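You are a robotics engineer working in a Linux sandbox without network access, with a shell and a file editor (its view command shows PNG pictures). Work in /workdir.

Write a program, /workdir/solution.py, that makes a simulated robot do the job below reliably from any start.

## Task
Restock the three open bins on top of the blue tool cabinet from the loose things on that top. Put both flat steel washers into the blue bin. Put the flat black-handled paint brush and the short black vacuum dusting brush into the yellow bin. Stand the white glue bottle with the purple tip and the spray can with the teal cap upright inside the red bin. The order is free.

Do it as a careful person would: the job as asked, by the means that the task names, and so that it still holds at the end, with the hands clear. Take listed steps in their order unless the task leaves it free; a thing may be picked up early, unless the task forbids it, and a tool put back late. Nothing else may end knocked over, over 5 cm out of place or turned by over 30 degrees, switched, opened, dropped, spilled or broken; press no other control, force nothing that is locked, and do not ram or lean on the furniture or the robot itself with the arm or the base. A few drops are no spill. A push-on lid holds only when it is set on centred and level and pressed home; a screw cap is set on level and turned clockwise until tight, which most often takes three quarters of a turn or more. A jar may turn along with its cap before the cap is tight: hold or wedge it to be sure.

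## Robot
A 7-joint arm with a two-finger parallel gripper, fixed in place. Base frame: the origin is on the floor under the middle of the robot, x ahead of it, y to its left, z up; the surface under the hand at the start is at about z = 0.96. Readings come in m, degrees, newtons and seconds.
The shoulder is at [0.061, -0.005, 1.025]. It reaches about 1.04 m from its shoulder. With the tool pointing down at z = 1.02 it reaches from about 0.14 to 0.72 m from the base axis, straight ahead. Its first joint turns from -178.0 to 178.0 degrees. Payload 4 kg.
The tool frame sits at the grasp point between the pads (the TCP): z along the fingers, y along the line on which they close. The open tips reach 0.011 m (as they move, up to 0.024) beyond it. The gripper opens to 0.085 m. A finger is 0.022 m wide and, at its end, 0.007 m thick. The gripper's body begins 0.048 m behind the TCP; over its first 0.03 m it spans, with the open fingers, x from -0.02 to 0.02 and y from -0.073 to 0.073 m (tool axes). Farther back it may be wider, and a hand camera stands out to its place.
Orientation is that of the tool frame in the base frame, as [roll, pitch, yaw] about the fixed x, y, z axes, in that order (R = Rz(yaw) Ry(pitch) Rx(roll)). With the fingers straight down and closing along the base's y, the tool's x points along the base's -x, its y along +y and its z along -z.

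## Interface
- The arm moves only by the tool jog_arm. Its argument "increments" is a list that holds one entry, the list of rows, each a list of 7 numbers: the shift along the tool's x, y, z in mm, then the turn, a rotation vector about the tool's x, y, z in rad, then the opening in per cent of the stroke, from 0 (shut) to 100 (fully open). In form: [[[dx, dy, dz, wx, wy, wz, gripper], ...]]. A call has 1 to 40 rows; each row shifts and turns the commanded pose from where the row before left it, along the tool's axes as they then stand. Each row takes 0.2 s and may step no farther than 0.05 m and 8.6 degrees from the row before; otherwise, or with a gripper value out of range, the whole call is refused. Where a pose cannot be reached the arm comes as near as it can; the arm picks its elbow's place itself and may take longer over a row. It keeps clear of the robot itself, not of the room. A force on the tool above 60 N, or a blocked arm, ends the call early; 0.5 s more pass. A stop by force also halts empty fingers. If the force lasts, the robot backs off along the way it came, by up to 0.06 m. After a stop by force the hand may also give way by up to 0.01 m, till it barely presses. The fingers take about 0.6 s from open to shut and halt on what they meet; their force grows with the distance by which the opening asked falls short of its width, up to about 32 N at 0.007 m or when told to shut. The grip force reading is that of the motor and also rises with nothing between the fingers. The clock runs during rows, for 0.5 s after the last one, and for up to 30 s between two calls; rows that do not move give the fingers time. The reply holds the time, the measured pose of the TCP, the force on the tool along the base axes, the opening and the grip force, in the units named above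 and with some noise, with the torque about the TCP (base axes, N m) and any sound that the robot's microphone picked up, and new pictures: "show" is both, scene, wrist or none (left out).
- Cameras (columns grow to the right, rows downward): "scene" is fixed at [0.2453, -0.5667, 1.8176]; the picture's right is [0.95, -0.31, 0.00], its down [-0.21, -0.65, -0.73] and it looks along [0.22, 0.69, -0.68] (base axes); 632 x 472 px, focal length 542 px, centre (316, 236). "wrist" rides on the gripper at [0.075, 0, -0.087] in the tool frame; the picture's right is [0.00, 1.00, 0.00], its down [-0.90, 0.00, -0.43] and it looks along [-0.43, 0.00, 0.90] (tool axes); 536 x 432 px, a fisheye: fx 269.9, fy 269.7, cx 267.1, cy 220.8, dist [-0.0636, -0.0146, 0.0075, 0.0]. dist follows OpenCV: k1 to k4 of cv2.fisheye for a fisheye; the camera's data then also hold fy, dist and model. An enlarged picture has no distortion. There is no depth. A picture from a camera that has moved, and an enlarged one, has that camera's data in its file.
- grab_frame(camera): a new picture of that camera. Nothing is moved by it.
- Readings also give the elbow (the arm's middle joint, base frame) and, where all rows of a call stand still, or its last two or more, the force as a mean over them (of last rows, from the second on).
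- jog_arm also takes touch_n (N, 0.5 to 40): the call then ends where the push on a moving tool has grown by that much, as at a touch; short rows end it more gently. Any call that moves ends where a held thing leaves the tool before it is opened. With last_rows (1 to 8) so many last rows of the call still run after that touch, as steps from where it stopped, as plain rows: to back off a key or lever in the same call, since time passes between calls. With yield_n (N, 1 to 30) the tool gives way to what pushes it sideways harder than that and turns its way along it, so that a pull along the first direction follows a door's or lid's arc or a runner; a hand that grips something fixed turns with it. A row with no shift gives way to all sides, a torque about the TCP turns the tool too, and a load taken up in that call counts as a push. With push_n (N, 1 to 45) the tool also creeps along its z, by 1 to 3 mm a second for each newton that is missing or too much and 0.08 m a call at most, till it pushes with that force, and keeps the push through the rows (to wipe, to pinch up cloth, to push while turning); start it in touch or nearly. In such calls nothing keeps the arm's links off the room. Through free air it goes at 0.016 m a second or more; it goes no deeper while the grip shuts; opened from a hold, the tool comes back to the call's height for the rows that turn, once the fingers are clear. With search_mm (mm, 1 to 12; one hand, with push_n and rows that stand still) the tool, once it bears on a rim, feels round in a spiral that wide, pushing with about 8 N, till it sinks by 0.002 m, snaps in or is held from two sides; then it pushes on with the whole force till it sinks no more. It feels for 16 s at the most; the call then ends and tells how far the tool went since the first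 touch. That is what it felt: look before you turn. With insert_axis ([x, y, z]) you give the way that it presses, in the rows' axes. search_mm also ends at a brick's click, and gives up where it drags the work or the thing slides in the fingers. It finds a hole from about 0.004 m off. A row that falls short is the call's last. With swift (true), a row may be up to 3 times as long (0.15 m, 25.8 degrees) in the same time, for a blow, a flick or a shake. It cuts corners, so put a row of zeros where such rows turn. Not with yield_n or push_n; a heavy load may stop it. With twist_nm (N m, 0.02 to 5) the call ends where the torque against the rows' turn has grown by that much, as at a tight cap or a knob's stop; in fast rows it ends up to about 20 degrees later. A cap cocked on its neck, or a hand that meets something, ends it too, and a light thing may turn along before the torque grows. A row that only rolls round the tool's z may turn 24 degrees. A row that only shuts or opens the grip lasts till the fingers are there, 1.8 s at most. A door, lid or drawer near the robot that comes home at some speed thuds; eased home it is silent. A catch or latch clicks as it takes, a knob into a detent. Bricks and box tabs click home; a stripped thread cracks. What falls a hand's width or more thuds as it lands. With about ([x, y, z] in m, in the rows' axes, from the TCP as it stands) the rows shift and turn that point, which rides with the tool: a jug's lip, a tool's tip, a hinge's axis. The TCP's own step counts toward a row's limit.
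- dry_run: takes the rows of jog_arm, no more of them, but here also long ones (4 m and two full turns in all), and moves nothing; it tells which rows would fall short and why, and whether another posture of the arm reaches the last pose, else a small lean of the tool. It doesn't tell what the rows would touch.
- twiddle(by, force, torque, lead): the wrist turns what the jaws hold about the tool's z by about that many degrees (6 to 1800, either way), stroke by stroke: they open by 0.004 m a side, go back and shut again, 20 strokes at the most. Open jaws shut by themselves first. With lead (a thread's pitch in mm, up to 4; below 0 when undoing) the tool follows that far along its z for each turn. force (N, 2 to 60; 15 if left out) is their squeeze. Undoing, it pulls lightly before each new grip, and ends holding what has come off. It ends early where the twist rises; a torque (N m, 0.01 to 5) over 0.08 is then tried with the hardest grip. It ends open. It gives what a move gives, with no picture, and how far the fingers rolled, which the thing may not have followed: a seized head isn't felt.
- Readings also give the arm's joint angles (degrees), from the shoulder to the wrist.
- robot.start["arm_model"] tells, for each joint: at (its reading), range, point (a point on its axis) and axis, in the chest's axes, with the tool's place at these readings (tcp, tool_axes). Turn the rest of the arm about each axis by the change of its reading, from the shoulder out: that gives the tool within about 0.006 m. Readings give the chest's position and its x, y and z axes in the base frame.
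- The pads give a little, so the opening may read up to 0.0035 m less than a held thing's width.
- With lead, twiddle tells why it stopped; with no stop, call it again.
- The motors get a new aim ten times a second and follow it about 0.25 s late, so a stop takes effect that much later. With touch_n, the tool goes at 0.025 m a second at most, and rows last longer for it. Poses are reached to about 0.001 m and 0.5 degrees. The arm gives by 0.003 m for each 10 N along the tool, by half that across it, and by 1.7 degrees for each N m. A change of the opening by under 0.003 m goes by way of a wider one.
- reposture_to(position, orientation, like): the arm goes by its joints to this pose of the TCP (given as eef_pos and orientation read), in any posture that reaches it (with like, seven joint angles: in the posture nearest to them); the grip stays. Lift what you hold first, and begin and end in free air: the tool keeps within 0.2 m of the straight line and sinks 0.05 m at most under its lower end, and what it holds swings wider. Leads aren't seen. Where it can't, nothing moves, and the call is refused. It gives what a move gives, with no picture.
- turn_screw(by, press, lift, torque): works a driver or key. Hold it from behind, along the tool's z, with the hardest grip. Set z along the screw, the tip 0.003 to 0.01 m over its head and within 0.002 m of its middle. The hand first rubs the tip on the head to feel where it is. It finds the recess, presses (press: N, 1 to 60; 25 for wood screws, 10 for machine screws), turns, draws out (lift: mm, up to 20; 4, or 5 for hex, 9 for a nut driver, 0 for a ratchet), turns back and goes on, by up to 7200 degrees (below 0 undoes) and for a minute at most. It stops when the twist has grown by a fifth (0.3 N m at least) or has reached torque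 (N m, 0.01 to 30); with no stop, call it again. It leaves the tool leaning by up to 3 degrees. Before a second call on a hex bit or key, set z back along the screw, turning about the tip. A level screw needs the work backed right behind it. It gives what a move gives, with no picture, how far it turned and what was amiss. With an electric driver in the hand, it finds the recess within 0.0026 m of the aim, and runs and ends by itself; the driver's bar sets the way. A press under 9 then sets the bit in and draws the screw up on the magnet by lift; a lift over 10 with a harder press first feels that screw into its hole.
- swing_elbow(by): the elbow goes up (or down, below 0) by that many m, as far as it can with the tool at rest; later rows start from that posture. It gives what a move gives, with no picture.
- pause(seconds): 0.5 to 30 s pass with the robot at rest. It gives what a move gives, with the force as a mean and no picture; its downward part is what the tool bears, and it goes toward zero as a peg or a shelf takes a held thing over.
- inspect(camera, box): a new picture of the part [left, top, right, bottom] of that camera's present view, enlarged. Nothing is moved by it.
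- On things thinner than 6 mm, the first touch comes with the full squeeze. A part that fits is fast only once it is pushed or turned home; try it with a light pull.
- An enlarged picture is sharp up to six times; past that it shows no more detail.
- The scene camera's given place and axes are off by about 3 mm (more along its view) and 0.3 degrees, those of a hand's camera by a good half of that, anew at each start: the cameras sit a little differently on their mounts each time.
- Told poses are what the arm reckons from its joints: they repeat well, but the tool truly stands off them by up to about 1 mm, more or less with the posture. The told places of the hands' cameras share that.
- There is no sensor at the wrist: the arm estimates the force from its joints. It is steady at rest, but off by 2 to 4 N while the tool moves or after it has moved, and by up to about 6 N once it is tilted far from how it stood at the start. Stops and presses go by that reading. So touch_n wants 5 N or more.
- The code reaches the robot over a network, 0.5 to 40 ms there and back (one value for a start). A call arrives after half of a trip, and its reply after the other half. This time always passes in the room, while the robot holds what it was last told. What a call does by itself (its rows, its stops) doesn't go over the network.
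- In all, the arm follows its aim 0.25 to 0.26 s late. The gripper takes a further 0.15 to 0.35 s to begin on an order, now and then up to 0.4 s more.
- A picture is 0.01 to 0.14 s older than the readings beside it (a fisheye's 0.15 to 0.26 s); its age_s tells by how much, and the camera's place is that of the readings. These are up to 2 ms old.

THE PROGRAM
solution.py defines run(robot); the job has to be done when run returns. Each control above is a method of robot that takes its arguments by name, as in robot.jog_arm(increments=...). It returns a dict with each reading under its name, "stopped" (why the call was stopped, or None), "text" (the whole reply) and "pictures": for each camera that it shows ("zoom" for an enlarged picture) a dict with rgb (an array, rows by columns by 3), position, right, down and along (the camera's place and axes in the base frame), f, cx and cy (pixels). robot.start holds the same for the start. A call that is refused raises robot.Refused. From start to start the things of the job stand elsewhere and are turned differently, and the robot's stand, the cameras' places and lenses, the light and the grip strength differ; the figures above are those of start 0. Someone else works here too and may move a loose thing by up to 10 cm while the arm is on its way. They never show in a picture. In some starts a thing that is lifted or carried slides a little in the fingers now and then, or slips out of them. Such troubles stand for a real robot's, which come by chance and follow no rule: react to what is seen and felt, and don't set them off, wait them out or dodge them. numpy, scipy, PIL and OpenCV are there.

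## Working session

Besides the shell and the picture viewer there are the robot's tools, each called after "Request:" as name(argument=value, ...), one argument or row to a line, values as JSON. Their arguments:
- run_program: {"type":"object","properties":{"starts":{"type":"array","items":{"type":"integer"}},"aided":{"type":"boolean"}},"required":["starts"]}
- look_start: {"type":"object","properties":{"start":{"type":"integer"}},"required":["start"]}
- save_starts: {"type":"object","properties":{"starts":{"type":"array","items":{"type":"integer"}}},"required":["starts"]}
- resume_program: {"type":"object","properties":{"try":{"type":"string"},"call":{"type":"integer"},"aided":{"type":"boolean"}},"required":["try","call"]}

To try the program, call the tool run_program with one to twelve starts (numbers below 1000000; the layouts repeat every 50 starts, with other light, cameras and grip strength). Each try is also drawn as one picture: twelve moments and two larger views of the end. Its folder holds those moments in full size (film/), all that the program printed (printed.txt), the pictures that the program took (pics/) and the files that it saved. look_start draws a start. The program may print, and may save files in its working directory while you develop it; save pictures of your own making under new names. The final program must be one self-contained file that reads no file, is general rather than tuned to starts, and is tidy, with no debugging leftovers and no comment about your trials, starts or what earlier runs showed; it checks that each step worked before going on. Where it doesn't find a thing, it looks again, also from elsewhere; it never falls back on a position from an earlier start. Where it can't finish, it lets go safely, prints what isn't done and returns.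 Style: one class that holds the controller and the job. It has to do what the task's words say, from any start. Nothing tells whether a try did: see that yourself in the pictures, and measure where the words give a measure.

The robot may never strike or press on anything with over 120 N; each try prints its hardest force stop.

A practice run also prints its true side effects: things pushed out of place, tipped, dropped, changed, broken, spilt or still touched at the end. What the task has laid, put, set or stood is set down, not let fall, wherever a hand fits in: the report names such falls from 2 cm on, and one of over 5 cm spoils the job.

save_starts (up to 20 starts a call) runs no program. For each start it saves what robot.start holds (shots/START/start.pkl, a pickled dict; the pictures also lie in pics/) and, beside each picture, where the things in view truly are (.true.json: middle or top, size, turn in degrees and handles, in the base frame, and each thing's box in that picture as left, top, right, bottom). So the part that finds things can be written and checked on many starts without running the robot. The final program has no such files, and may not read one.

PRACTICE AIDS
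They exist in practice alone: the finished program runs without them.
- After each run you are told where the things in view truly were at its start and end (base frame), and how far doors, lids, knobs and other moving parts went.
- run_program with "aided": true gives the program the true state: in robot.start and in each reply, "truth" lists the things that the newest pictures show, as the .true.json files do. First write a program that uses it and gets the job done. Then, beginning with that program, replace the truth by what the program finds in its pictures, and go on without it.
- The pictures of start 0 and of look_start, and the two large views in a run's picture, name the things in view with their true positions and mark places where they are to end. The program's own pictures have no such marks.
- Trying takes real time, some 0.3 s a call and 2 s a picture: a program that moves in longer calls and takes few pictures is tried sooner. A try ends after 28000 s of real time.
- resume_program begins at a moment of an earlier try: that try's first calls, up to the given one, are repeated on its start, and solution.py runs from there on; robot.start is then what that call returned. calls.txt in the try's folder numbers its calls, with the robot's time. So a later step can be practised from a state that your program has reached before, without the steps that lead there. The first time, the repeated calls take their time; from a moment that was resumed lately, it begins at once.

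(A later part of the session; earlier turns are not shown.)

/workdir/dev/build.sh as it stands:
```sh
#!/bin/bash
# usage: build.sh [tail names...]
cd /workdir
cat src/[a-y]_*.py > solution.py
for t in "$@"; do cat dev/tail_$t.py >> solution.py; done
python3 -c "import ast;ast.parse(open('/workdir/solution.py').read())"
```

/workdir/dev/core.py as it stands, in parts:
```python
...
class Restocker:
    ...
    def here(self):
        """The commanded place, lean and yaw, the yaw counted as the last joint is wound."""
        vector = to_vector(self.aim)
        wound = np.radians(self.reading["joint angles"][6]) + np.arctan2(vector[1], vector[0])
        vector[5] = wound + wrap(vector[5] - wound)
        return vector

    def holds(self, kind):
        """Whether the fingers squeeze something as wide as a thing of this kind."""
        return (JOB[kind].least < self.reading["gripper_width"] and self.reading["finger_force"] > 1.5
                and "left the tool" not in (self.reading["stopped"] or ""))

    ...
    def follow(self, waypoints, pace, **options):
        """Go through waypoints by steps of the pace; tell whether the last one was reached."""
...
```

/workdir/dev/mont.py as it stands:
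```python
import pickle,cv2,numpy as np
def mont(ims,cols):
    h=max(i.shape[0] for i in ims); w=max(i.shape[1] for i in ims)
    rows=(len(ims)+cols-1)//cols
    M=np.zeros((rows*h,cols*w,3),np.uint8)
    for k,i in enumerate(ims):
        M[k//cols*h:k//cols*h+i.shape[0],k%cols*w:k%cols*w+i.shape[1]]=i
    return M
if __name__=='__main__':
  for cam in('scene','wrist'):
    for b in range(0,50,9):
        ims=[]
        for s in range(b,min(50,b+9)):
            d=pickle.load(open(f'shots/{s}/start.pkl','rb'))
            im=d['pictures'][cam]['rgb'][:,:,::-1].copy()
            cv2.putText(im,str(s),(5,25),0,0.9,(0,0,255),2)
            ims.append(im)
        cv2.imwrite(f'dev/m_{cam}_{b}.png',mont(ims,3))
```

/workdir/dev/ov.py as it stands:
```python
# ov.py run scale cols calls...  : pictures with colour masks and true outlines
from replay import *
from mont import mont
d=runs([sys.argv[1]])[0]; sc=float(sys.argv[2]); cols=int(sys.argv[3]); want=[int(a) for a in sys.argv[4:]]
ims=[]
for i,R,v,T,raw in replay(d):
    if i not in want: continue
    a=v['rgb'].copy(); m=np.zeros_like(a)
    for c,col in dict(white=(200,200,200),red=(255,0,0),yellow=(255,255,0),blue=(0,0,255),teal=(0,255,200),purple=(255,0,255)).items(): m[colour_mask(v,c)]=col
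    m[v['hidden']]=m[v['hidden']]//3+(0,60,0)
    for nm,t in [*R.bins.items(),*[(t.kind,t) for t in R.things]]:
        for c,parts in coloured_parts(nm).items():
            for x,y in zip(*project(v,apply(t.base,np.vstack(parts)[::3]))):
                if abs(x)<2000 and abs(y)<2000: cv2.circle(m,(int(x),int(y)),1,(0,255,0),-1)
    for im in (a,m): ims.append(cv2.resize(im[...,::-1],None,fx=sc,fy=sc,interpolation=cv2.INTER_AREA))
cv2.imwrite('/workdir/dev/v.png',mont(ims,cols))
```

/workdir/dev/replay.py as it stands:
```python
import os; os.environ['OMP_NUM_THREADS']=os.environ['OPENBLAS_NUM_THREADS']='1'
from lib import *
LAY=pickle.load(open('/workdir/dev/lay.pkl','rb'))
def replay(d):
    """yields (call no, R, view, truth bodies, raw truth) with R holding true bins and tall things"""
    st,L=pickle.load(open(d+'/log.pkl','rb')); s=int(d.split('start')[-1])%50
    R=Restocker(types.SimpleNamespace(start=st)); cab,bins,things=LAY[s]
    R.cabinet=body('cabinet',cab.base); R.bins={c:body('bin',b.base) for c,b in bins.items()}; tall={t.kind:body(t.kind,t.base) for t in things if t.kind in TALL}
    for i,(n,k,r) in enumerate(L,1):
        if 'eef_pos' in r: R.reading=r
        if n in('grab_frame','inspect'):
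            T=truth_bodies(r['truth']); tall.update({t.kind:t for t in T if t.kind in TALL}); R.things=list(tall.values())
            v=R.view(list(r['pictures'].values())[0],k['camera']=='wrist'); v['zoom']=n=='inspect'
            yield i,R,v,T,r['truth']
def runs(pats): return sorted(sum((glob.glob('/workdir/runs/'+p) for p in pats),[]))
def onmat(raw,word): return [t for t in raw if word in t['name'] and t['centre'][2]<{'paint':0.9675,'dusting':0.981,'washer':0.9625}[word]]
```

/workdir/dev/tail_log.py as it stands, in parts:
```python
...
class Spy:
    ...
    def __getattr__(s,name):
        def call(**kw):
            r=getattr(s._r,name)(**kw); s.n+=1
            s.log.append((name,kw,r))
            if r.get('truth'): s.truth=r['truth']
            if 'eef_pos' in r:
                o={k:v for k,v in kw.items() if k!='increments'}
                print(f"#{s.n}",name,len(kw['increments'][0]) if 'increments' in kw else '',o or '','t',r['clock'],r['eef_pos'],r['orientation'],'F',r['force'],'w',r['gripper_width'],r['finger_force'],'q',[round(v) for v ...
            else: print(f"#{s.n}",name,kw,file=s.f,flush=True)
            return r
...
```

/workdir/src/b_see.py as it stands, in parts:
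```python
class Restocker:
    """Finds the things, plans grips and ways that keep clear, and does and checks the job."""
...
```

View /workdir/dev/v.png

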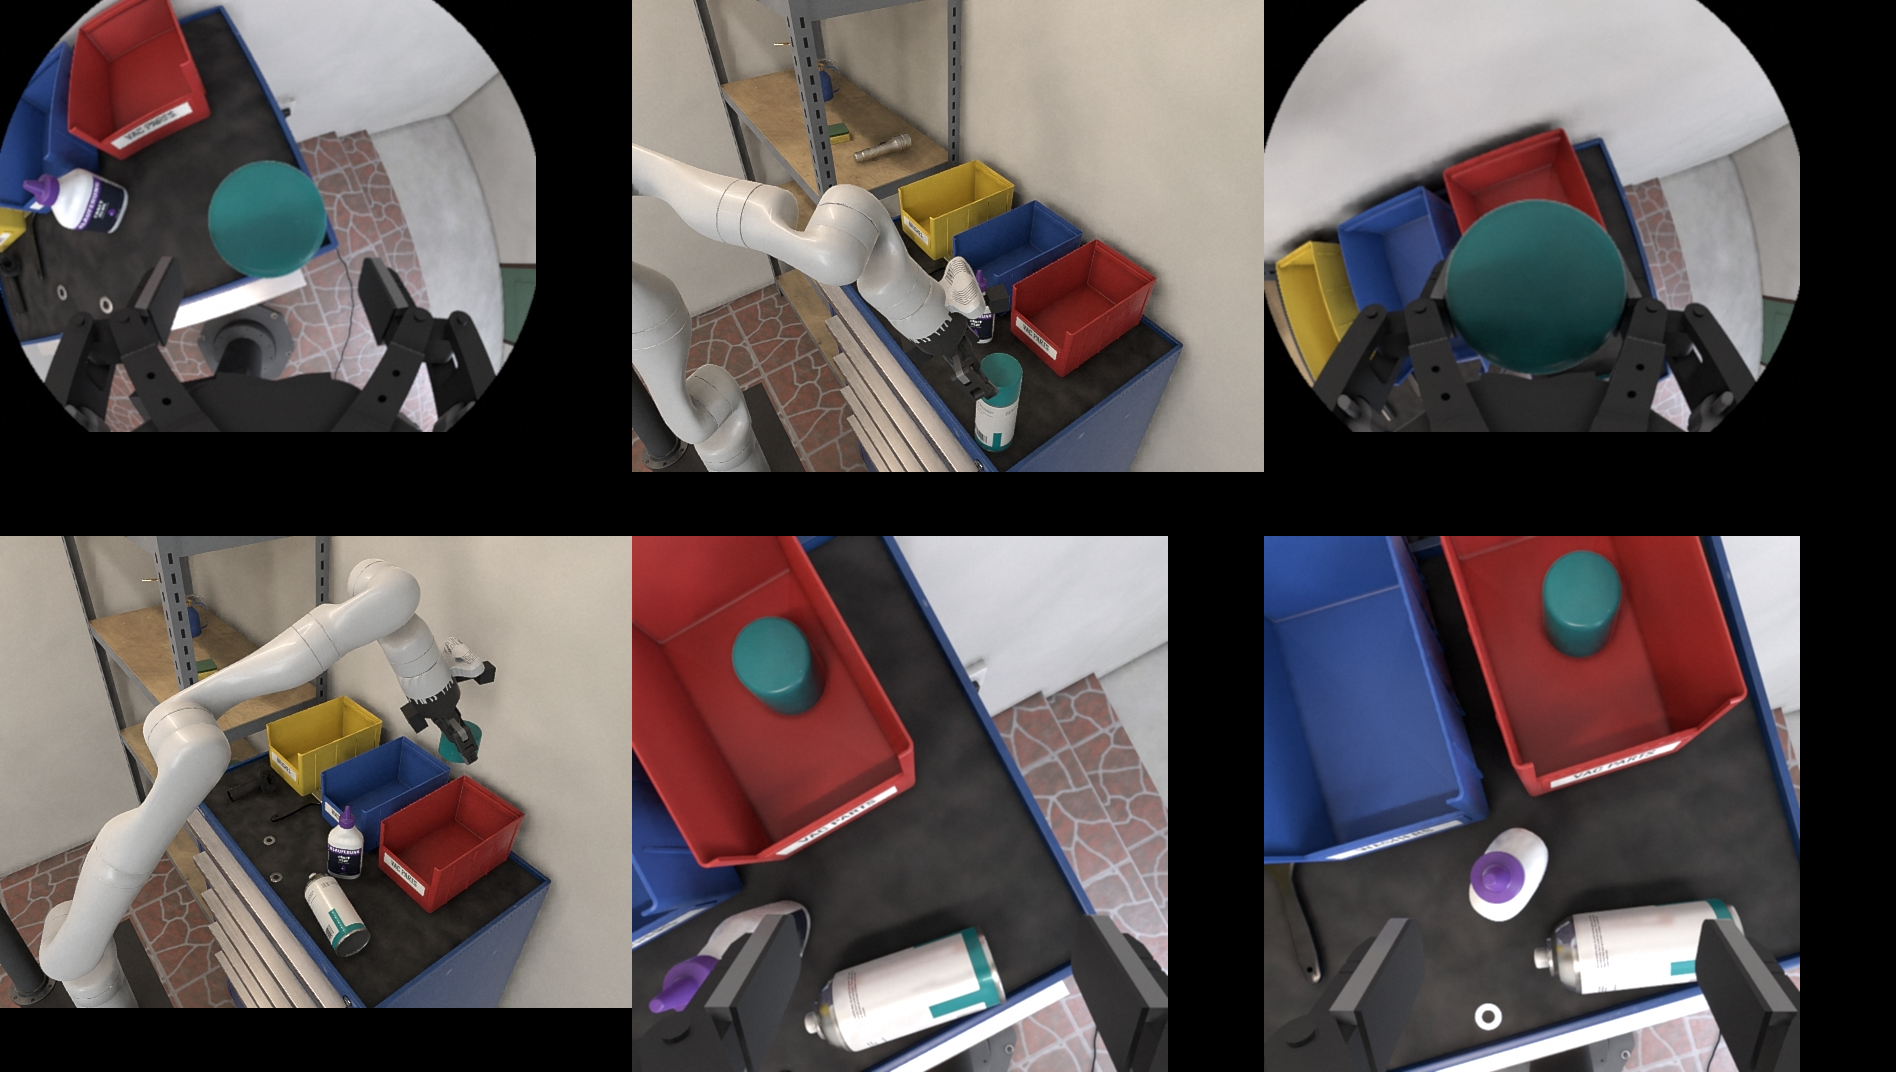

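```bash
cd /workdir; sed -i "s/if 'sound' in l or 'short' in l/if 'heard' in l or 'short' in l/" dev/tail_log.py; cat > dev/wg.py <<'EOF'
# washer grips in aided logs
import sys,glob,pickle,numpy as np
from scipy.spatial.transform import Rotation as Ro
for d in sorted(sum((glob.glob(f'/workdir/runs/{a}') for a in sys.argv[1:]),[])):
    st,L=pickle.load(open(d+'/log.pkl','rb')); print('==',d.split('/')[-1],[(i,l) for i,(n,k,r) in enumerate(L,1) for l in r['text'].split('\n') if 'heard' in l])
    op=lambda j: L[j][1]['increments'][0][-1][6]*0.85 if L[j][0]=='jog_arm' else -1
    for j in range(3,len(L)-3):
        if abs(op(j)-25.5)<0.1 and op(j-1)>26:
            o=[]
            for q in (j-2,j-1,j+1):
                r=L[q][2]; R=Ro.from_euler('xyz',r['orientation'],degrees=True).as_matrix()
                o.append(f"z{1000*(r['eef_pos'][2]-0.96):.1f} F{r['force'][2]:.0f} r{np.degrees(R[2,1]):.1f} p{np.degrees(R[2,0]):.1f}")
            r=L[j+1][2]; W=[R.T@(np.array(t['centre'])-r['eef_pos']) for t in r['truth'] if t['name']=='washer']
            w=min(W,key=np.linalg.norm) if W else np.zeros(3)
            print(j+1,' | '.join(o),'stop' if L[j-2][2]['stopped'] else 'nostop','rel',(1000*w[:2]).round(),[(round(1000*L[q][2]['gripper_width'],1),L[q][2]['finger_force']) for q in (j+1,j+2,j+3) if abs(op(q)-op(j+1))<.1])
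EOF
python3 dev/wg.py '020_*' '019_*'
```

```text
== 019_start50 []
148 z23.0 F1 r0.1 p0.3 | z22.9 F3 r0.0 p0.3 | z24.2 F5 r-0.1 p0.2 stop rel [-1.  1.] [(24.1, 13.4), (24.1, 13.8), (24.1, 13.3)]
173 z22.6 F2 r0.1 p0.0 | z22.6 F4 r0.0 p0.1 | z24.0 F7 r-0.0 p0.1 stop rel [-1.  0.] [(23.5, 11.0), (23.5, 11.4), (23.5, 11.7)]
== 019_start69 []
215 z23.2 F1 r0.3 p0.3 | z23.2 F2 r0.2 p0.3 | z24.4 F5 r0.1 p0.3 stop rel [-2. -1.] [(24.0, 8.3), (24.0, 8.1), (24.0, 7.9)]
240 z23.0 F2 r-0.1 p0.5 | z23.0 F4 r-0.1 p0.4 | z24.3 F6 r-0.2 p0.2 stop rel [-4.  1.] [(24.0, 9.9), (24.0, 9.6), (24.0, 9.6)]
== 019_start71 []
220 z22.5 F-0 r-0.2 p0.0 | z22.6 F3 r-0.6 p-0.1 | z23.7 F3 r-0.4 p-0.1 stop rel [1. 1.] [(23.7, 4.8), (23.7, 4.9), (23.7, 4.6)]
270 z22.7 F1 r0.5 p-0.3 | z22.6 F3 r0.5 p-0.3 | z23.6 F5 r0.1 p-0.2 stop rel [ 1. -0.] [(24.0, 7.9), (24.0, 7.5), (24.0, 7.4)]
== 020_start100 []
141 z23.0 F1 r0.4 p0.4 | z22.9 F2 r0.4 p0.4 | z24.2 F6 r0.2 p0.6 stop rel [ 2. -0.] [(24.1, 9.0), (24.1, 8.9), (24.1, 8.6)]
291 z22.6 F1 r-0.1 p-0.1 | z22.6 F2 r-0.1 p-0.1 | z24.4 F6 r-0.2 p0.1 stop rel [3. 1.] [(23.5, 8.7), (24.8, 0.5)]
325 z22.7 F2 r-0.1 p0.0 | z22.7 F4 r-0.0 p0.1 | z24.2 F6 r-0.0 p0.1 stop rel [2. 1.] [(23.5, 7.1), (23.5, 6.4), (23.5, 6.9)]
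== 020_start101 []
137 z22.7 F1 r0.1 p0.6 | z22.6 F3 r0.1 p0.6 | z23.7 F7 r0.1 p0.5 stop rel [-1. -0.] [(23.5, 8.0), (23.5, 8.0), (23.5, 8.0)]
162 z22.6 F8 r0.1 p-0.4 | z22.6 F10 r0.1 p-0.4 | z23.9 F11 r-0.1 p-0.3 nostop rel [2. 1.] [(24.0, 9.3), (24.0, 9.0), (24.0, 9.0)]
== 020_start102 []
141 z22.8 F1 r-0.1 p0.1 | z22.7 F3 r-0.0 p0.0 | z24.0 F4 r0.1 p-0.2 stop rel [ 1. -1.] [(23.1, 3.9), (23.1, 4.0), (23.1, 3.9)]
167 z23.0 F1 r0.1 p-0.1 | z22.9 F3 r0.1 p-0.1 | z23.8 F4 r-0.0 p0.1 stop rel [-1. -1.] [(23.6, 5.2), (23.6, 5.2), (23.6, 5.6)]
== 020_start103 [(398, 'heard: thud')]
133 z22.7 F2 r-0.3 p0.7 | z22.7 F4 r-0.3 p0.7 | z24.1 F6 r-0.1 p0.8 stop rel [34. 86.] [(20.7, 1.5)]
208 z22.5 F2 r-0.2 p-0.3 | z22.5 F3 r-0.2 p-0.2 | z23.7 F5 r-0.1 p-0.1 stop rel [ 3. -1.] [(24.1, 6.5), (24.1, 6.4), (24.1, 6.6)]
395 z22.3 F3 r-0.0 p0.2 | z22.3 F5 r-0.0 p0.1 | z23.8 F6 r-0.0 p0.1 stop rel [-3.  0.] [(23.2, 2.8), (23.2, 4.3), (21.6, 0.0)]
426 z22.7 F0 r0.2 p-0.1 | z22.6 F3 r0.1 p-0.1 | z23.9 F6 r0.0 p-0.1 stop rel [-1.  0.] [(23.5, 5.4), (23.5, 5.1), (23.5, 5.1)]
== 020_start104 [(180, 'heard: thud')]
142 z22.9 F3 r-0.9 p-0.1 | z22.9 F3 r-0.9 p-0.1 | z25.4 F8 r-1.0 p-0.1 nostop rel [-1. -0.] [(22.4, 3.8)]
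177 z22.5 F-0 r0.1 p-0.0 | z22.5 F2 r0.1 p-0.0 | z23.8 F5 r0.1 p-0.0 stop rel [-1.  0.] [(23.7, 7.0), (23.7, 7.1), (21.8, 0.0)]
225 z22.6 F1 r-0.2 p0.1 | z22.5 F3 r-0.2 p0.1 | z23.8 F6 r0.1 p0.1 stop rel [-3.  0.] [(23.7, 7.7), (23.7, 7.3), (23.7, 7.6)]
== 020_start105 []
135 z23.0 F2 r-0.1 p-0.0 | z23.2 F3 r-0.0 p0.0 | z24.2 F4 r-0.1 p0.1 stop rel [-1. -0.] [(24.0, 7.3), (24.0, 7.6), (24.0, 7.2)]
160 z23.4 F1 r0.1 p0.2 | z23.3 F3 r-0.0 p0.3 | z24.3 F5 r-0.1 p0.3 stop rel [1. 1.] [(23.5, 8.0), (23.5, 7.2), (23.5, 8.1)]
== 020_start106 [(33, 'heard: pop'), (38, 'heard: thud')]
346 z22.5 F-1 r0.0 p-0.0 | z22.5 F2 r0.0 p-0.0 | z23.9 F4 r0.0 p0.1 stop rel [-0. -0.] [(24.0, 11.8), (24.0, 12.5), (24.0, 11.7)]
371 z22.4 F2 r-0.1 p0.2 | z22.4 F3 r0.0 p0.2 | z23.9 F5 r0.0 p0.2 stop rel [-1.  0.] [(23.6, 9.2), (23.6, 9.0), (23.6, 9.4)]
== 020_start107 []
133 z23.4 F1 r0.3 p0.1 | z23.3 F3 r0.3 p0.1 | z24.1 F6 r0.0 p0.1 stop rel [ 3. -0.] [(24.2, 9.2), (24.2, 9.1), (24.2, 9.0)]
158 z22.9 F2 r0.1 p-0.4 | z22.8 F3 r0.1 p-0.3 | z24.3 F6 r0.2 p-0.3 stop rel [ 1. -0.] [(23.8, 10.8), (23.8, 11.5), (23.8, 10.7)]
```

```bash
cd /workdir; for s in 103 100; do grep -B14 "TROUBLE the grip" runs/020_start$s/notes.txt | grep -E "touch_n': 8|plan washer|drag" | cut -c1-200; done; grep -E "BIN red" runs/020_start103/notes.txt | tail -3;  grep -E "refit|TROUBLE| bin " runs/020_start100/notes.txt | tr -s ' ' | tr '\n' ';' | cut -c1-1800
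```

```text
#130 jog_arm 13 {'touch_n': 8} t 210.4 [0.5694, -0.0085, 0.9862] [-179.6, -0.7, -29.0] F [-0.7, -0.1, 2.2] w 0.0375 0.1 q [15, 30, 26, 79, -14, 73, -17]  
    [53] plan washer [-0.715, 0.0, 0.0, 0.0, -0.022, -0.027, -1.32, 0.083, 0.005, 0.0, -0.069, 0.033, 0.058] 0.41
#174 jog_arm 13 {'touch_n': 8} t 265.2 [0.5337, -0.0997, 0.9986] [-179.1, -2.0, -40.9] F [0.2, -0.9, 1.4] w 0.0381 0.1 q [7, 26, 30, 85, -13, 70, -17] stopped in row 12: the force on the tool changed 
    [64] plan washer [-0.752, 0.0, 0.0, 0.0, 0.012, -0.004, 0.604, 0.217, -0.048, 0.0, -0.025, -0.021, 0.098] 0.48
#230 jog_arm 13 {'touch_n': 8} t 334.7 [0.5315, -0.0975, 1.001] [-179.9, -0.3, -43.2] F [2.2, -0.5, 1.5] w 0.0384 0.1 q [2, 26, 22, 83, -10, 73, -23] stopped in row 11: the force on the tool changed b
    [70] plan washer [-0.723, 0.0, 0.0, 0.0, -0.036, -0.033, -1.299, 0.038, -0.042, 0.0, 0.014, 0.025, 0.266] 0.29
#257 jog_arm 13 {'touch_n': 8} t 360.5 [0.531, -0.0978, 1.001] [-179.9, -0.3, -41.6] F [0.2, -0.3, 2.5] w 0.0384 0.0 q [2, 26, 21, 83, -9, 73, -22] stopped in row 11: the force on the tool changed by 
    [78] plan washer [-0.714, 0.0, 0.0, 0.0, -0.027, -0.027, -1.284, 0.083, 0.012, 0.001, -0.044, -0.006, 0.057] 0.33
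#284 jog_arm 13 {'touch_n': 8} t 387.0 [0.5305, -0.0974, 1.0007] [179.9, -0.5, -41.2] F [-1.4, -1.3, 2.9] w 0.0384 0.1 q [1, 26, 20, 83, -8, 72, -22] stopped in row 11: the force on the tool changed b
    [85] plan washer [-0.713, 0.0, 0.0, 0.0, -0.036, -0.029, -1.311, 0.04, -0.003, 0.002, -0.052, 0.004, 0.205] 0.35
#311 jog_arm 13 {'touch_n': 8} t 413.2 [0.5308, -0.0969, 1.001] [-179.9, -0.2, -41.1] F [0.3, 0.5, 1.1] w 0.0381 0.0 q [0, 26, 19, 83, -8, 73, -22] stopped in row 11: the force on the tool changed by 
    [92] plan washer [-0.727, 0.0, 0.0, 0.0, -0.057, -0.012, -0.636, 0.048, -0.143, 0.0, -0.036, -0.017, 0.254] 0.28
#338 jog_arm 13 {'touch_n': 8} t 438.9 [0.5311, -0.0976, 1.0006] [-179.9, -0.7, -41.9] F [1.0, 0.1, 2.5] w 0.0381 0.1 q [1, 26, 19, 83, -8, 72, -23] stopped in row 11: the force on the tool changed by
    [100] plan washer [-0.722, 0.0, 0.0, 0.0, -0.025, -0.026, -1.32, 0.069, 0.013, 0.001, -0.028, 0.019, 0.156] 0.28
#365 jog_arm 13 {'touch_n': 8} t 466.5 [0.5319, -0.0977, 1.0004] [-179.7, -0.6, -41.7] F [0.3, 0.7, 2.8] w 0.0384 0.0 q [0, 25, 19, 83, -8, 72, -23] stopped in row 11: the force on the tool changed by
#212 jog_arm 13 {'touch_n': 8} t 302.0 [0.3621, -0.0883, 1.0469] [-179.9, -3.6, -0.3] F [-1.3, -1.4, 5.9] w 0.0377 0.1 q [-5, -1, 13, 108, -1, 70, 17] stopped in row 3: the force on the tool changed b
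    [104] BIN red [0.701, -0.172] 1.108
    [109] BIN red [0.701, -0.172] 1.14
    [111] BIN red [0.701, -0.172] 1.095
 [2] bin red [0.39, 0.87, 0.47, 0.78]; [5] bin blue [0.53, 0.77, 0.46, 0.87, 0.54, 0.77, 0.46, 0.82, 0.55, 0.78, 0.47, 0.8]; [6] bin yellow [0.34, 0.52, 0.3, 0.5]; [8] refit red 0.299; [8] refit blue 0.466; [8] refit blue 0.454; [8] TROUBLE the blue bin is not to be seen; [10] bin red [0.37, 0.71, 0.26, 0.83]; [10] bin blue [0.41, 0.7, 0.34, 0.81]; [11] bin yellow [0.36, 0.58, 0.31, 0.54]; [12] refit red 0.266; [12] refit blue 0.319; [12] refit yellow 0.309; [19] refit red 0.295; [19] refit blue 0.308; [20] refit yellow 0.348; [20] refit red 0.286; [25] refit red 0.322; [26] refit yellow 0.288; [32] refit yellow 0.296; [36] refit yellow 0.334; [37] refit blue 0.337; [40] refit blue 0.269; [66] TROUBLE the grip on the washer failed; [68] bin red [0.39, 0.61, 0.26, 0.58]; [71] bin blue [0.54, 0.77, 0.43, 0.81, 0.52, 0.75, 0.41, 0.84, 0.54, 0.75, 0.4, 0.82]; [74] bin yellow [0.51, 0.79, 0.55, 0.52, 0.53, 0.51, 0.52, 0.75, 0.56, 0.53, 0.51, 0.69]; [75] refit red 0.284; [76] refit blue 0.413; [76] refit yellow 0.504; [76] refit yellow 0.511; [76] TROUBLE the yellow bin is not to be seen; [77] bin red [0.41, 0.65, 0.29, 0.6]; [79] bin blue [0.55, 0.75, 0.44, 0.81, 0.55, 0.71, 0.44, 0.83, 0.55, 0.76, 0.44, 0.84]; [80] bin yellow [0.33, 0.72, 0.26, 0.5]; [81] refit red 0.298; [81] refit blue 0.437; [81] refit yellow 0.252; [87] refit red 0.349; [95] TROUBLE the washer slipped out of the fingers; [96] bin red [0.41, 0.76, 0.27, 0.74]; [97] bin blue [0.53, 0.76, 0.38, 0.82]; [98] bin yellow [0.33, 0.5, 0.26, 0.49]; [100] refit red 0.272; [100] refit blue 0.4; [100] refit yellow 0.256; [100] refit red 0.346; [104] refit blue 0.344;
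```

```bash
cd /workdir; sed -n '/^#208 /,/^#214 /p' runs/020_start100/notes.txt | grep jog | cut -c1-170; cat > dev/tail_carry.py <<'EOF'


def run(robot):
    R=Restocker.__new__(Restocker); R.robot=robot; R.reading=robot.start; R.aim=R.pose; R.opening=0.0215; R.held=None
    a=R.here(); a[2]=1.17; b=a.copy(); b[:2]=0.6,0.1; b[5]=a[5]-np.sign(a[5])*1.0; b[3]=0.15; c=a.copy(); c[:2]=0.45,0.0
    out=[]
    for i in range(24):
        R.follow([a,b] if i==0 else [c] if i%2 else [b],0.022); out.append(R.reading['finger_force'])
        if not R.holds('washer'): print('slip at',i,R.reading['stopped']); break
    print(out)
EOF
dev/build.sh carry; sed -n '134,138p' runs/020_start105/calls.txt
```

```text
#208 jog_arm 3  t 300.6 [0.3595, -0.0875, 1.0482] [-179.8, -1.5, -0.3] F [-2.0, 0.1, 18.9] w 0.0377 0.1 q [-4, 0, 13, 106, -1, 72, 17]  
#212 jog_arm 13 {'touch_n': 8} t 302.0 [0.3621, -0.0883, 1.0469] [-179.9, -3.6, -0.3] F [-1.3, -1.4, 5.9] w 0.0377 0.1 q [-5, -1, 13, 108, -1, 70, 17] stopped in row 3: t
#213 jog_arm 3  t 303.1 [0.362, -0.0883, 1.0471] [-179.9, -3.4, -0.3] F [-1.4, -1.5, 6.7] w 0.0377 0.0 q [-5, -1, 13, 107, -1, 70, 17]  
#214 jog_arm 4  t 304.4 [0.3602, -0.0872, 1.0491] [-180.0, -1.2, -0.5] F [-3.6, 0.7, 14.1] w 0.0377 0.1 q [-4, 0, 12, 106, 0, 73, 16]  
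134 212.2 s jog_arm
135 213.9 s jog_arm
136 216.1 s jog_arm
137 218.2 s jog_arm
138 222.5 s jog_arm
```

Request:
resume_program(
  try="020_start105",
  call=137,
)

```text
start 105: the program ran to its end; ended at 300 s after 24 calls; force stops 0; side effects: washer is still touched; picture: runs/021_start105/film.png
truly, at the start (base frame, m): washer middle [0.439, 0.191, 0.961], turned -174.0 degrees; parts bin middle [0.707, 0.03, 1.022], turned -90.0 degrees; washer middle [0.519, -0.03, 0.961], turned -153.0 degrees; black-handled paint brush middle [0.581, 0.15, 0.966], turned -90.0 degrees; parts bin middle [0.707, 0.25, 1.022], turned -90.0 degrees; black dusting brush attachment middle [0.508, 0.252, 0.979], turned -87.0 degrees; glue bottle middle [0.441, 0.127, 1.047], turned -54.0 degrees; contact cleaner can middle [0.439, -0.249, 1.041], turned 84.0 degrees
truly, at the end (base frame, m): washer middle [0.439, 0.191, 0.961], turned -174.0 degrees; parts bin middle [0.707, 0.03, 1.022], turned -90.0 degrees; washer middle [0.451, -0.001, 1.147], turned -153.0 degrees; black-handled paint brush middle [0.698, 0.249, 0.97], turned -90.0 degrees; parts bin middle [0.707, 0.25, 1.022], turned -90.0 degrees; black dusting brush attachment middle [0.685, 0.269, 0.994], turned -51.0 degrees; glue bottle middle [0.59, -0.154, 1.051], turned -54.0 degrees; contact cleaner can middle [0.689, -0.182, 1.045], turned 84.0 degrees; lid middle [0.689, -0.182, 1.117], turned 84.0 degrees; parts bin middle [0.645, -0.181, 1.022], turned 79.0 degrees; top tool cabinet drawer middle [0.508, 0.03, 0.841], slid to 0.0 (shut 0.0, open 0.375); toothbrush middle [0.705, 0.208, 0.972], turned 0.0 degrees
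truly, parts that move: top tool cabinet drawer slides from 0 (shut) to 375 (open) mm: 0 at the start, 0 to 0 on the way, 0 at the end; second tool cabinet drawer slides from 0 (shut) to 375 (open) mm: 0 at the start, 0 to 0 on the way, 0 at the end; third tool cabinet drawer slides from 0 (shut) to 375 (open) mm: 0 at the start, 0 to 0 on the way, 0 at the end
[7.2, 6.9, 7.5, 7.0, 7.1, 7.4, 7.1, 7.2, 7.0, 7.2, 6.8, 6.9, 7.4, 7.6, 7.1, 6.9, 7.0, 7.4, 7.5, 7.2, 7.6, 7.3, 7.2, 6.9]
```

```bash
cd /workdir; sed -n '/^#152 /,/^#209 /p' runs/020_start100/notes.txt | grep -E "jog|plan|drag" | cut -c1-150 | tail -22; grep -E "ADD|placing" runs/020_start100/notes.txt | head -10; cd dev; python3 ov.py 020_start100 0.8 4 209 210
```

```text
#175 jog_arm 6  t 259.4 [0.3393, -0.086, 1.0919] [-179.9, -13.1, 0.0] F [-0.4, 0.9, 0.7] w 0.0 27.6 q [-4, -13, 14, 110, -1, 70, 18]  
#176 jog_arm 6  t 261.1 [0.3302, -0.0775, 1.2185] [-180.0, -24.8, -16.0] F [0.5, -0.6, 0.3] w 0.0853 0.2 q [-8, -21, 4, 96, 3, 80, -4]  
    [55] plan washer [0.0, 0.0, 0.0, 0.0, 0.001, -0.0, -0.642, 0.061, -0.003, 0.0, 0.015, 0.012, 0.103] 1.96
    [57] drag washer [0.0, 0.004, 0.235, -0.0, 0.011, -0.0, 0.003, 0.0] 0.062
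#180 jog_arm 7  t 267.5 [0.3501, -0.0864, 1.0456] [-179.9, -13.1, 0.0] F [-1.1, 0.9, 2.1] w 0.0 27.3 q [-4, -10, 15, 116, -2, 60, 20]  
#181 jog_arm 14 {'touch_n': 8} t 269.1 [0.3535, -0.0867, 1.0341] [180.0, -14.0, 0.0] F [-0.5, -0.5, 3.2] w 0.0 27.6 q [-4, -9, 16, 119, -3, 57, 20] st
#182 jog_arm 6  t 270.8 [0.339, -0.0859, 1.0919] [-179.8, -13.0, 0.0] F [1.9, -0.5, 0.3] w 0.0 26.7 q [-4, -12, 15, 110, -1, 70, 19]  
#183 jog_arm 6  t 272.5 [0.3306, -0.0778, 1.2188] [179.9, -24.5, -16.2] F [-1.2, -0.2, -0.4] w 0.0853 0.1 q [-8, -21, 4, 96, 3, 81, -4]  
    [59] plan washer [0.0, 0.0, 0.0, 0.0, 0.006, 0.007, 0.575, -0.0, 0.087, 0.0, -0.002, 0.008, 0.124] 1.89
    [62] drag washer [0.0, -0.018, 0.234, 0.001, 0.02, -0.0, -2.712, 0.0] 0.071
#187 jog_arm 7  t 279.2 [0.3495, -0.0858, 1.0452] [179.8, -13.0, -1.0] F [0.7, 2.0, 0.3] w 0.0 27.3 q [-4, -10, 14, 117, -1, 60, 18]  
#188 jog_arm 14 {'touch_n': 8} t 280.8 [0.3537, -0.0863, 1.0345] [179.8, -13.6, -1.0] F [-1.2, -0.1, 3.6] w 0.0 27.5 q [-4, -9, 15, 118, -2, 57, 18] s
#189 jog_arm 6  t 282.5 [0.3397, -0.0858, 1.0919] [-180.0, -12.9, -1.0] F [0.4, 0.3, 0.9] w 0.0 27.0 q [-4, -12, 14, 110, -1, 70, 17]  
#190 jog_arm 6  t 284.3 [0.3302, -0.0777, 1.2183] [180.0, -24.8, -16.0] F [-1.0, 1.0, -0.1] w 0.0853 0.1 q [-8, -21, 4, 96, 3, 80, -4]  
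    [64] plan washer [0.0, 0.0, 0.0, 0.0, 0.002, 0.002, 0.561, 0.049, 0.016, 0.0, 0.009, 0.003, 0.149] 1.88
#194 jog_arm 7  t 288.2 [0.3611, -0.0869, 1.0484] [179.9, -1.8, -0.1] F [-1.3, 2.6, 13.5] w 0.0384 0.0 q [-6, 0, 11, 106, 0, 72, 17]  
#196 jog_arm 3  t 290.2 [0.3596, -0.0867, 1.0479] [179.9, -1.5, 0.1] F [-1.2, 1.1, 19.6] w 0.0384 0.0 q [-6, 0, 11, 106, 0, 72, 17]  
#200 jog_arm 7  t 292.4 [0.3328, -0.0769, 1.2152] [179.4, -23.2, -15.7] F [0.2, -1.1, 0.9] w 0.0853 0.0 q [-6, -20, 4, 95, 4, 82, -5]  
#202 jog_arm 3  t 294.4 [0.3297, -0.078, 1.2188] [179.9, -25.0, -16.3] F [0.9, 0.4, 1.4] w 0.0853 0.2 q [-6, -22, 5, 96, 4, 80, -5]  
    [66] plan washer [-0.0, 0.0, 0.0, 0.0, 0.001, 0.003, 0.559, 0.024, 0.034, 0.0, -0.009, 0.004, 0.195] 1.82
#206 jog_arm 7  t 298.6 [0.3611, -0.0879, 1.0482] [180.0, -2.0, -0.2] F [-2.2, -0.9, 12.1] w 0.0377 0.1 q [-4, 0, 13, 106, -1, 72, 17]  
#208 jog_arm 3  t 300.6 [0.3595, -0.0875, 1.0482] [-179.8, -1.5, -0.3] F [-2.0, 0.1, 18.9] w 0.0377 0.1 q [-4, 0, 13, 106, -1, 72, 17]  
    [7] ADD spray can [0.414, -0.081, 0.96] -0.107
    [8] ADD glue bottle [0.449, 0.07, 0.96] -0.107
    [12] ADD glue bottle [0.45, 0.07, 0.96] -0.107
    [13] ADD washer [0.406, 0.177, 0.96] -0.107
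    [13] ADD washer [0.357, -0.083, 0.96] -0.107
    [14] ADD paint brush [0.532, 0.147, 0.96] 0.055
    [19] ADD dusting brush [0.455, 0.264, 0.96] 2.938
    [24] placing [0.046, 0.015, -0.154, -0.071, -0.309, 0.01, -0.021, 0.0, 0.104] 0.016
    [26] ADD glue bottle [0.643, -0.146, 0.96] -5.99
    [31] placing [-0.021, 0.0, 0.003, -0.008, -0.0, 0.001, 0.001, 0.001, 0.054] 1.798
```

View /workdir/dev/v.png

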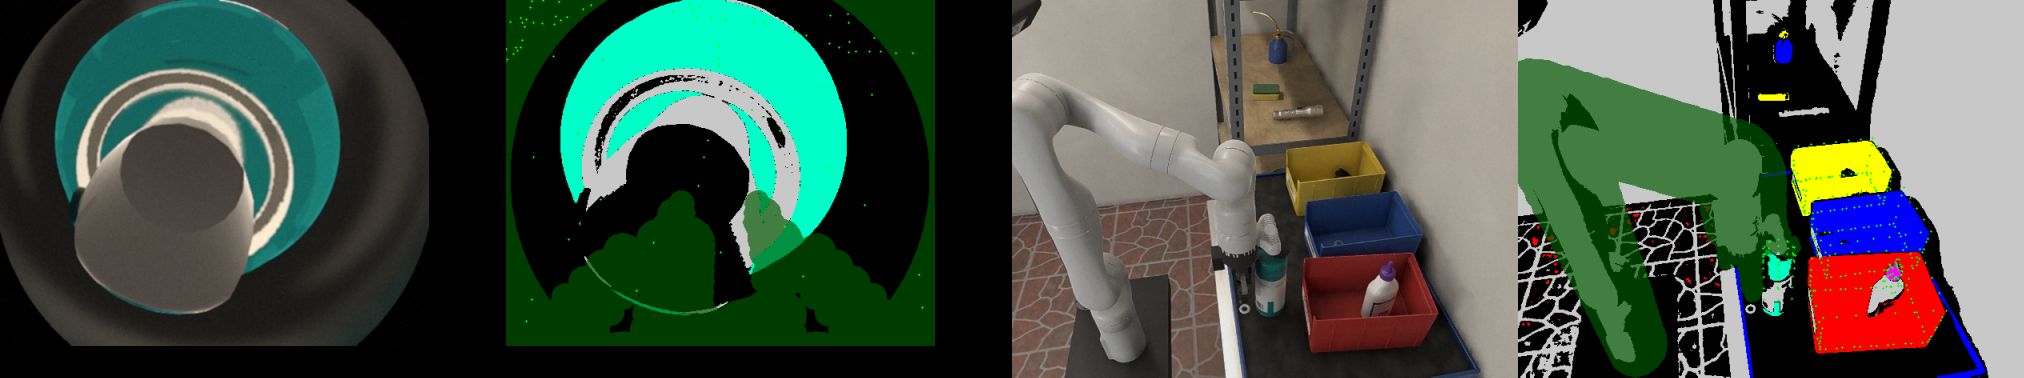

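```bash
cd /workdir; for d in runs/020_*; do echo -n "$d: "; grep -E "tall spray" $d/notes.txt | awk '{printf "%s ",$5}'; echo -n " | ";  grep -E "tall glue" $d/notes.txt | awk '{printf "%s ",$5}' | cut -c1-80; done; grep -nE "^#(2|3)[0-9] grab" runs/020_start100/notes.txt | cut -c1-30 | tr '\n' ' '; cd dev;  python3 ov.py 020_start100 0.8 4 21 24 27 30
```

```text
runs/020_start100: 0.479 0.504 1.167 1.895 1.864 1.296 1.249 1.85 1.876 1.857 1.941 1.878 0.448 0.477 0.098 0.134 0.088 0.581 0.097  | 0.378 0.404 0.109 0.133 0.139 0.439 0.463 0.421 
runs/020_start101: 0.26 0.105 0.172 0.196  | 0.313 0.119 0.153 0.1 
runs/020_start102: 0.244 0.133 0.199 0.195  | 0.315 0.139 0.163 0.135 
runs/020_start103: 0.347 0.079 0.201 0.12 0.285 0.247 0.261 0.267 0.254 0.242 0.254 0.232 0.256  | 0.31 0.087 0.124 0.06 0.178 0.144 0.157 0.158 0.143 0.14 0.148 0.121 0.151 
runs/020_start104: 0.259 0.105 0.123 0.171 0.334 0.32  | 0.151 0.085 0.128 0.11 0.182 0.17 
runs/020_start105: 0.424 0.097 0.165 0.147  | 0.456 0.114 0.186 0.092 
runs/020_start106: 0.228 0.136 0.17 1.534 1.534 1.532 1.665 1.789 1.521 1.571 1.493 1.912 1.828 1.498 1.536 1.499 1.662 1.791 1.505 1.563 1.501 1.655 1.792 1.796 1.836 1.827 1.667 1.676 1.666 1.471 1.539 1.354 1.66 1.792 1.466 1.483 1.569 1.488 1.666 1.1 1.554 1.485 1.629 1.793 1.534 1.4 1.648 1.086 1.111 1.156 1.554 1.366 1.662 1.085 1.554 1.37 1.677  | 0.125 0.116 0.099 0.16 0.156 0.103 0.159 0.127 0.113 0.172 0.127 0.096 0.159 0.1
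runs/020_start107: 0.294 0.084 0.107 0.102  | 0.305 0.072 0.112 0.064 
45:#21 grab_frame {'camera': ' 49:#24 grab_frame {'camera': ' 53:#27 grab_frame {'camera': ' 57:#30 grab_frame {'camera': ' 61:#33 grab_frame {'camera': ' 63:#35 grab_frame {'camera': ' 102:#37 grab_frame {'camera':  103:#38 grab_frame {'camera':  
```

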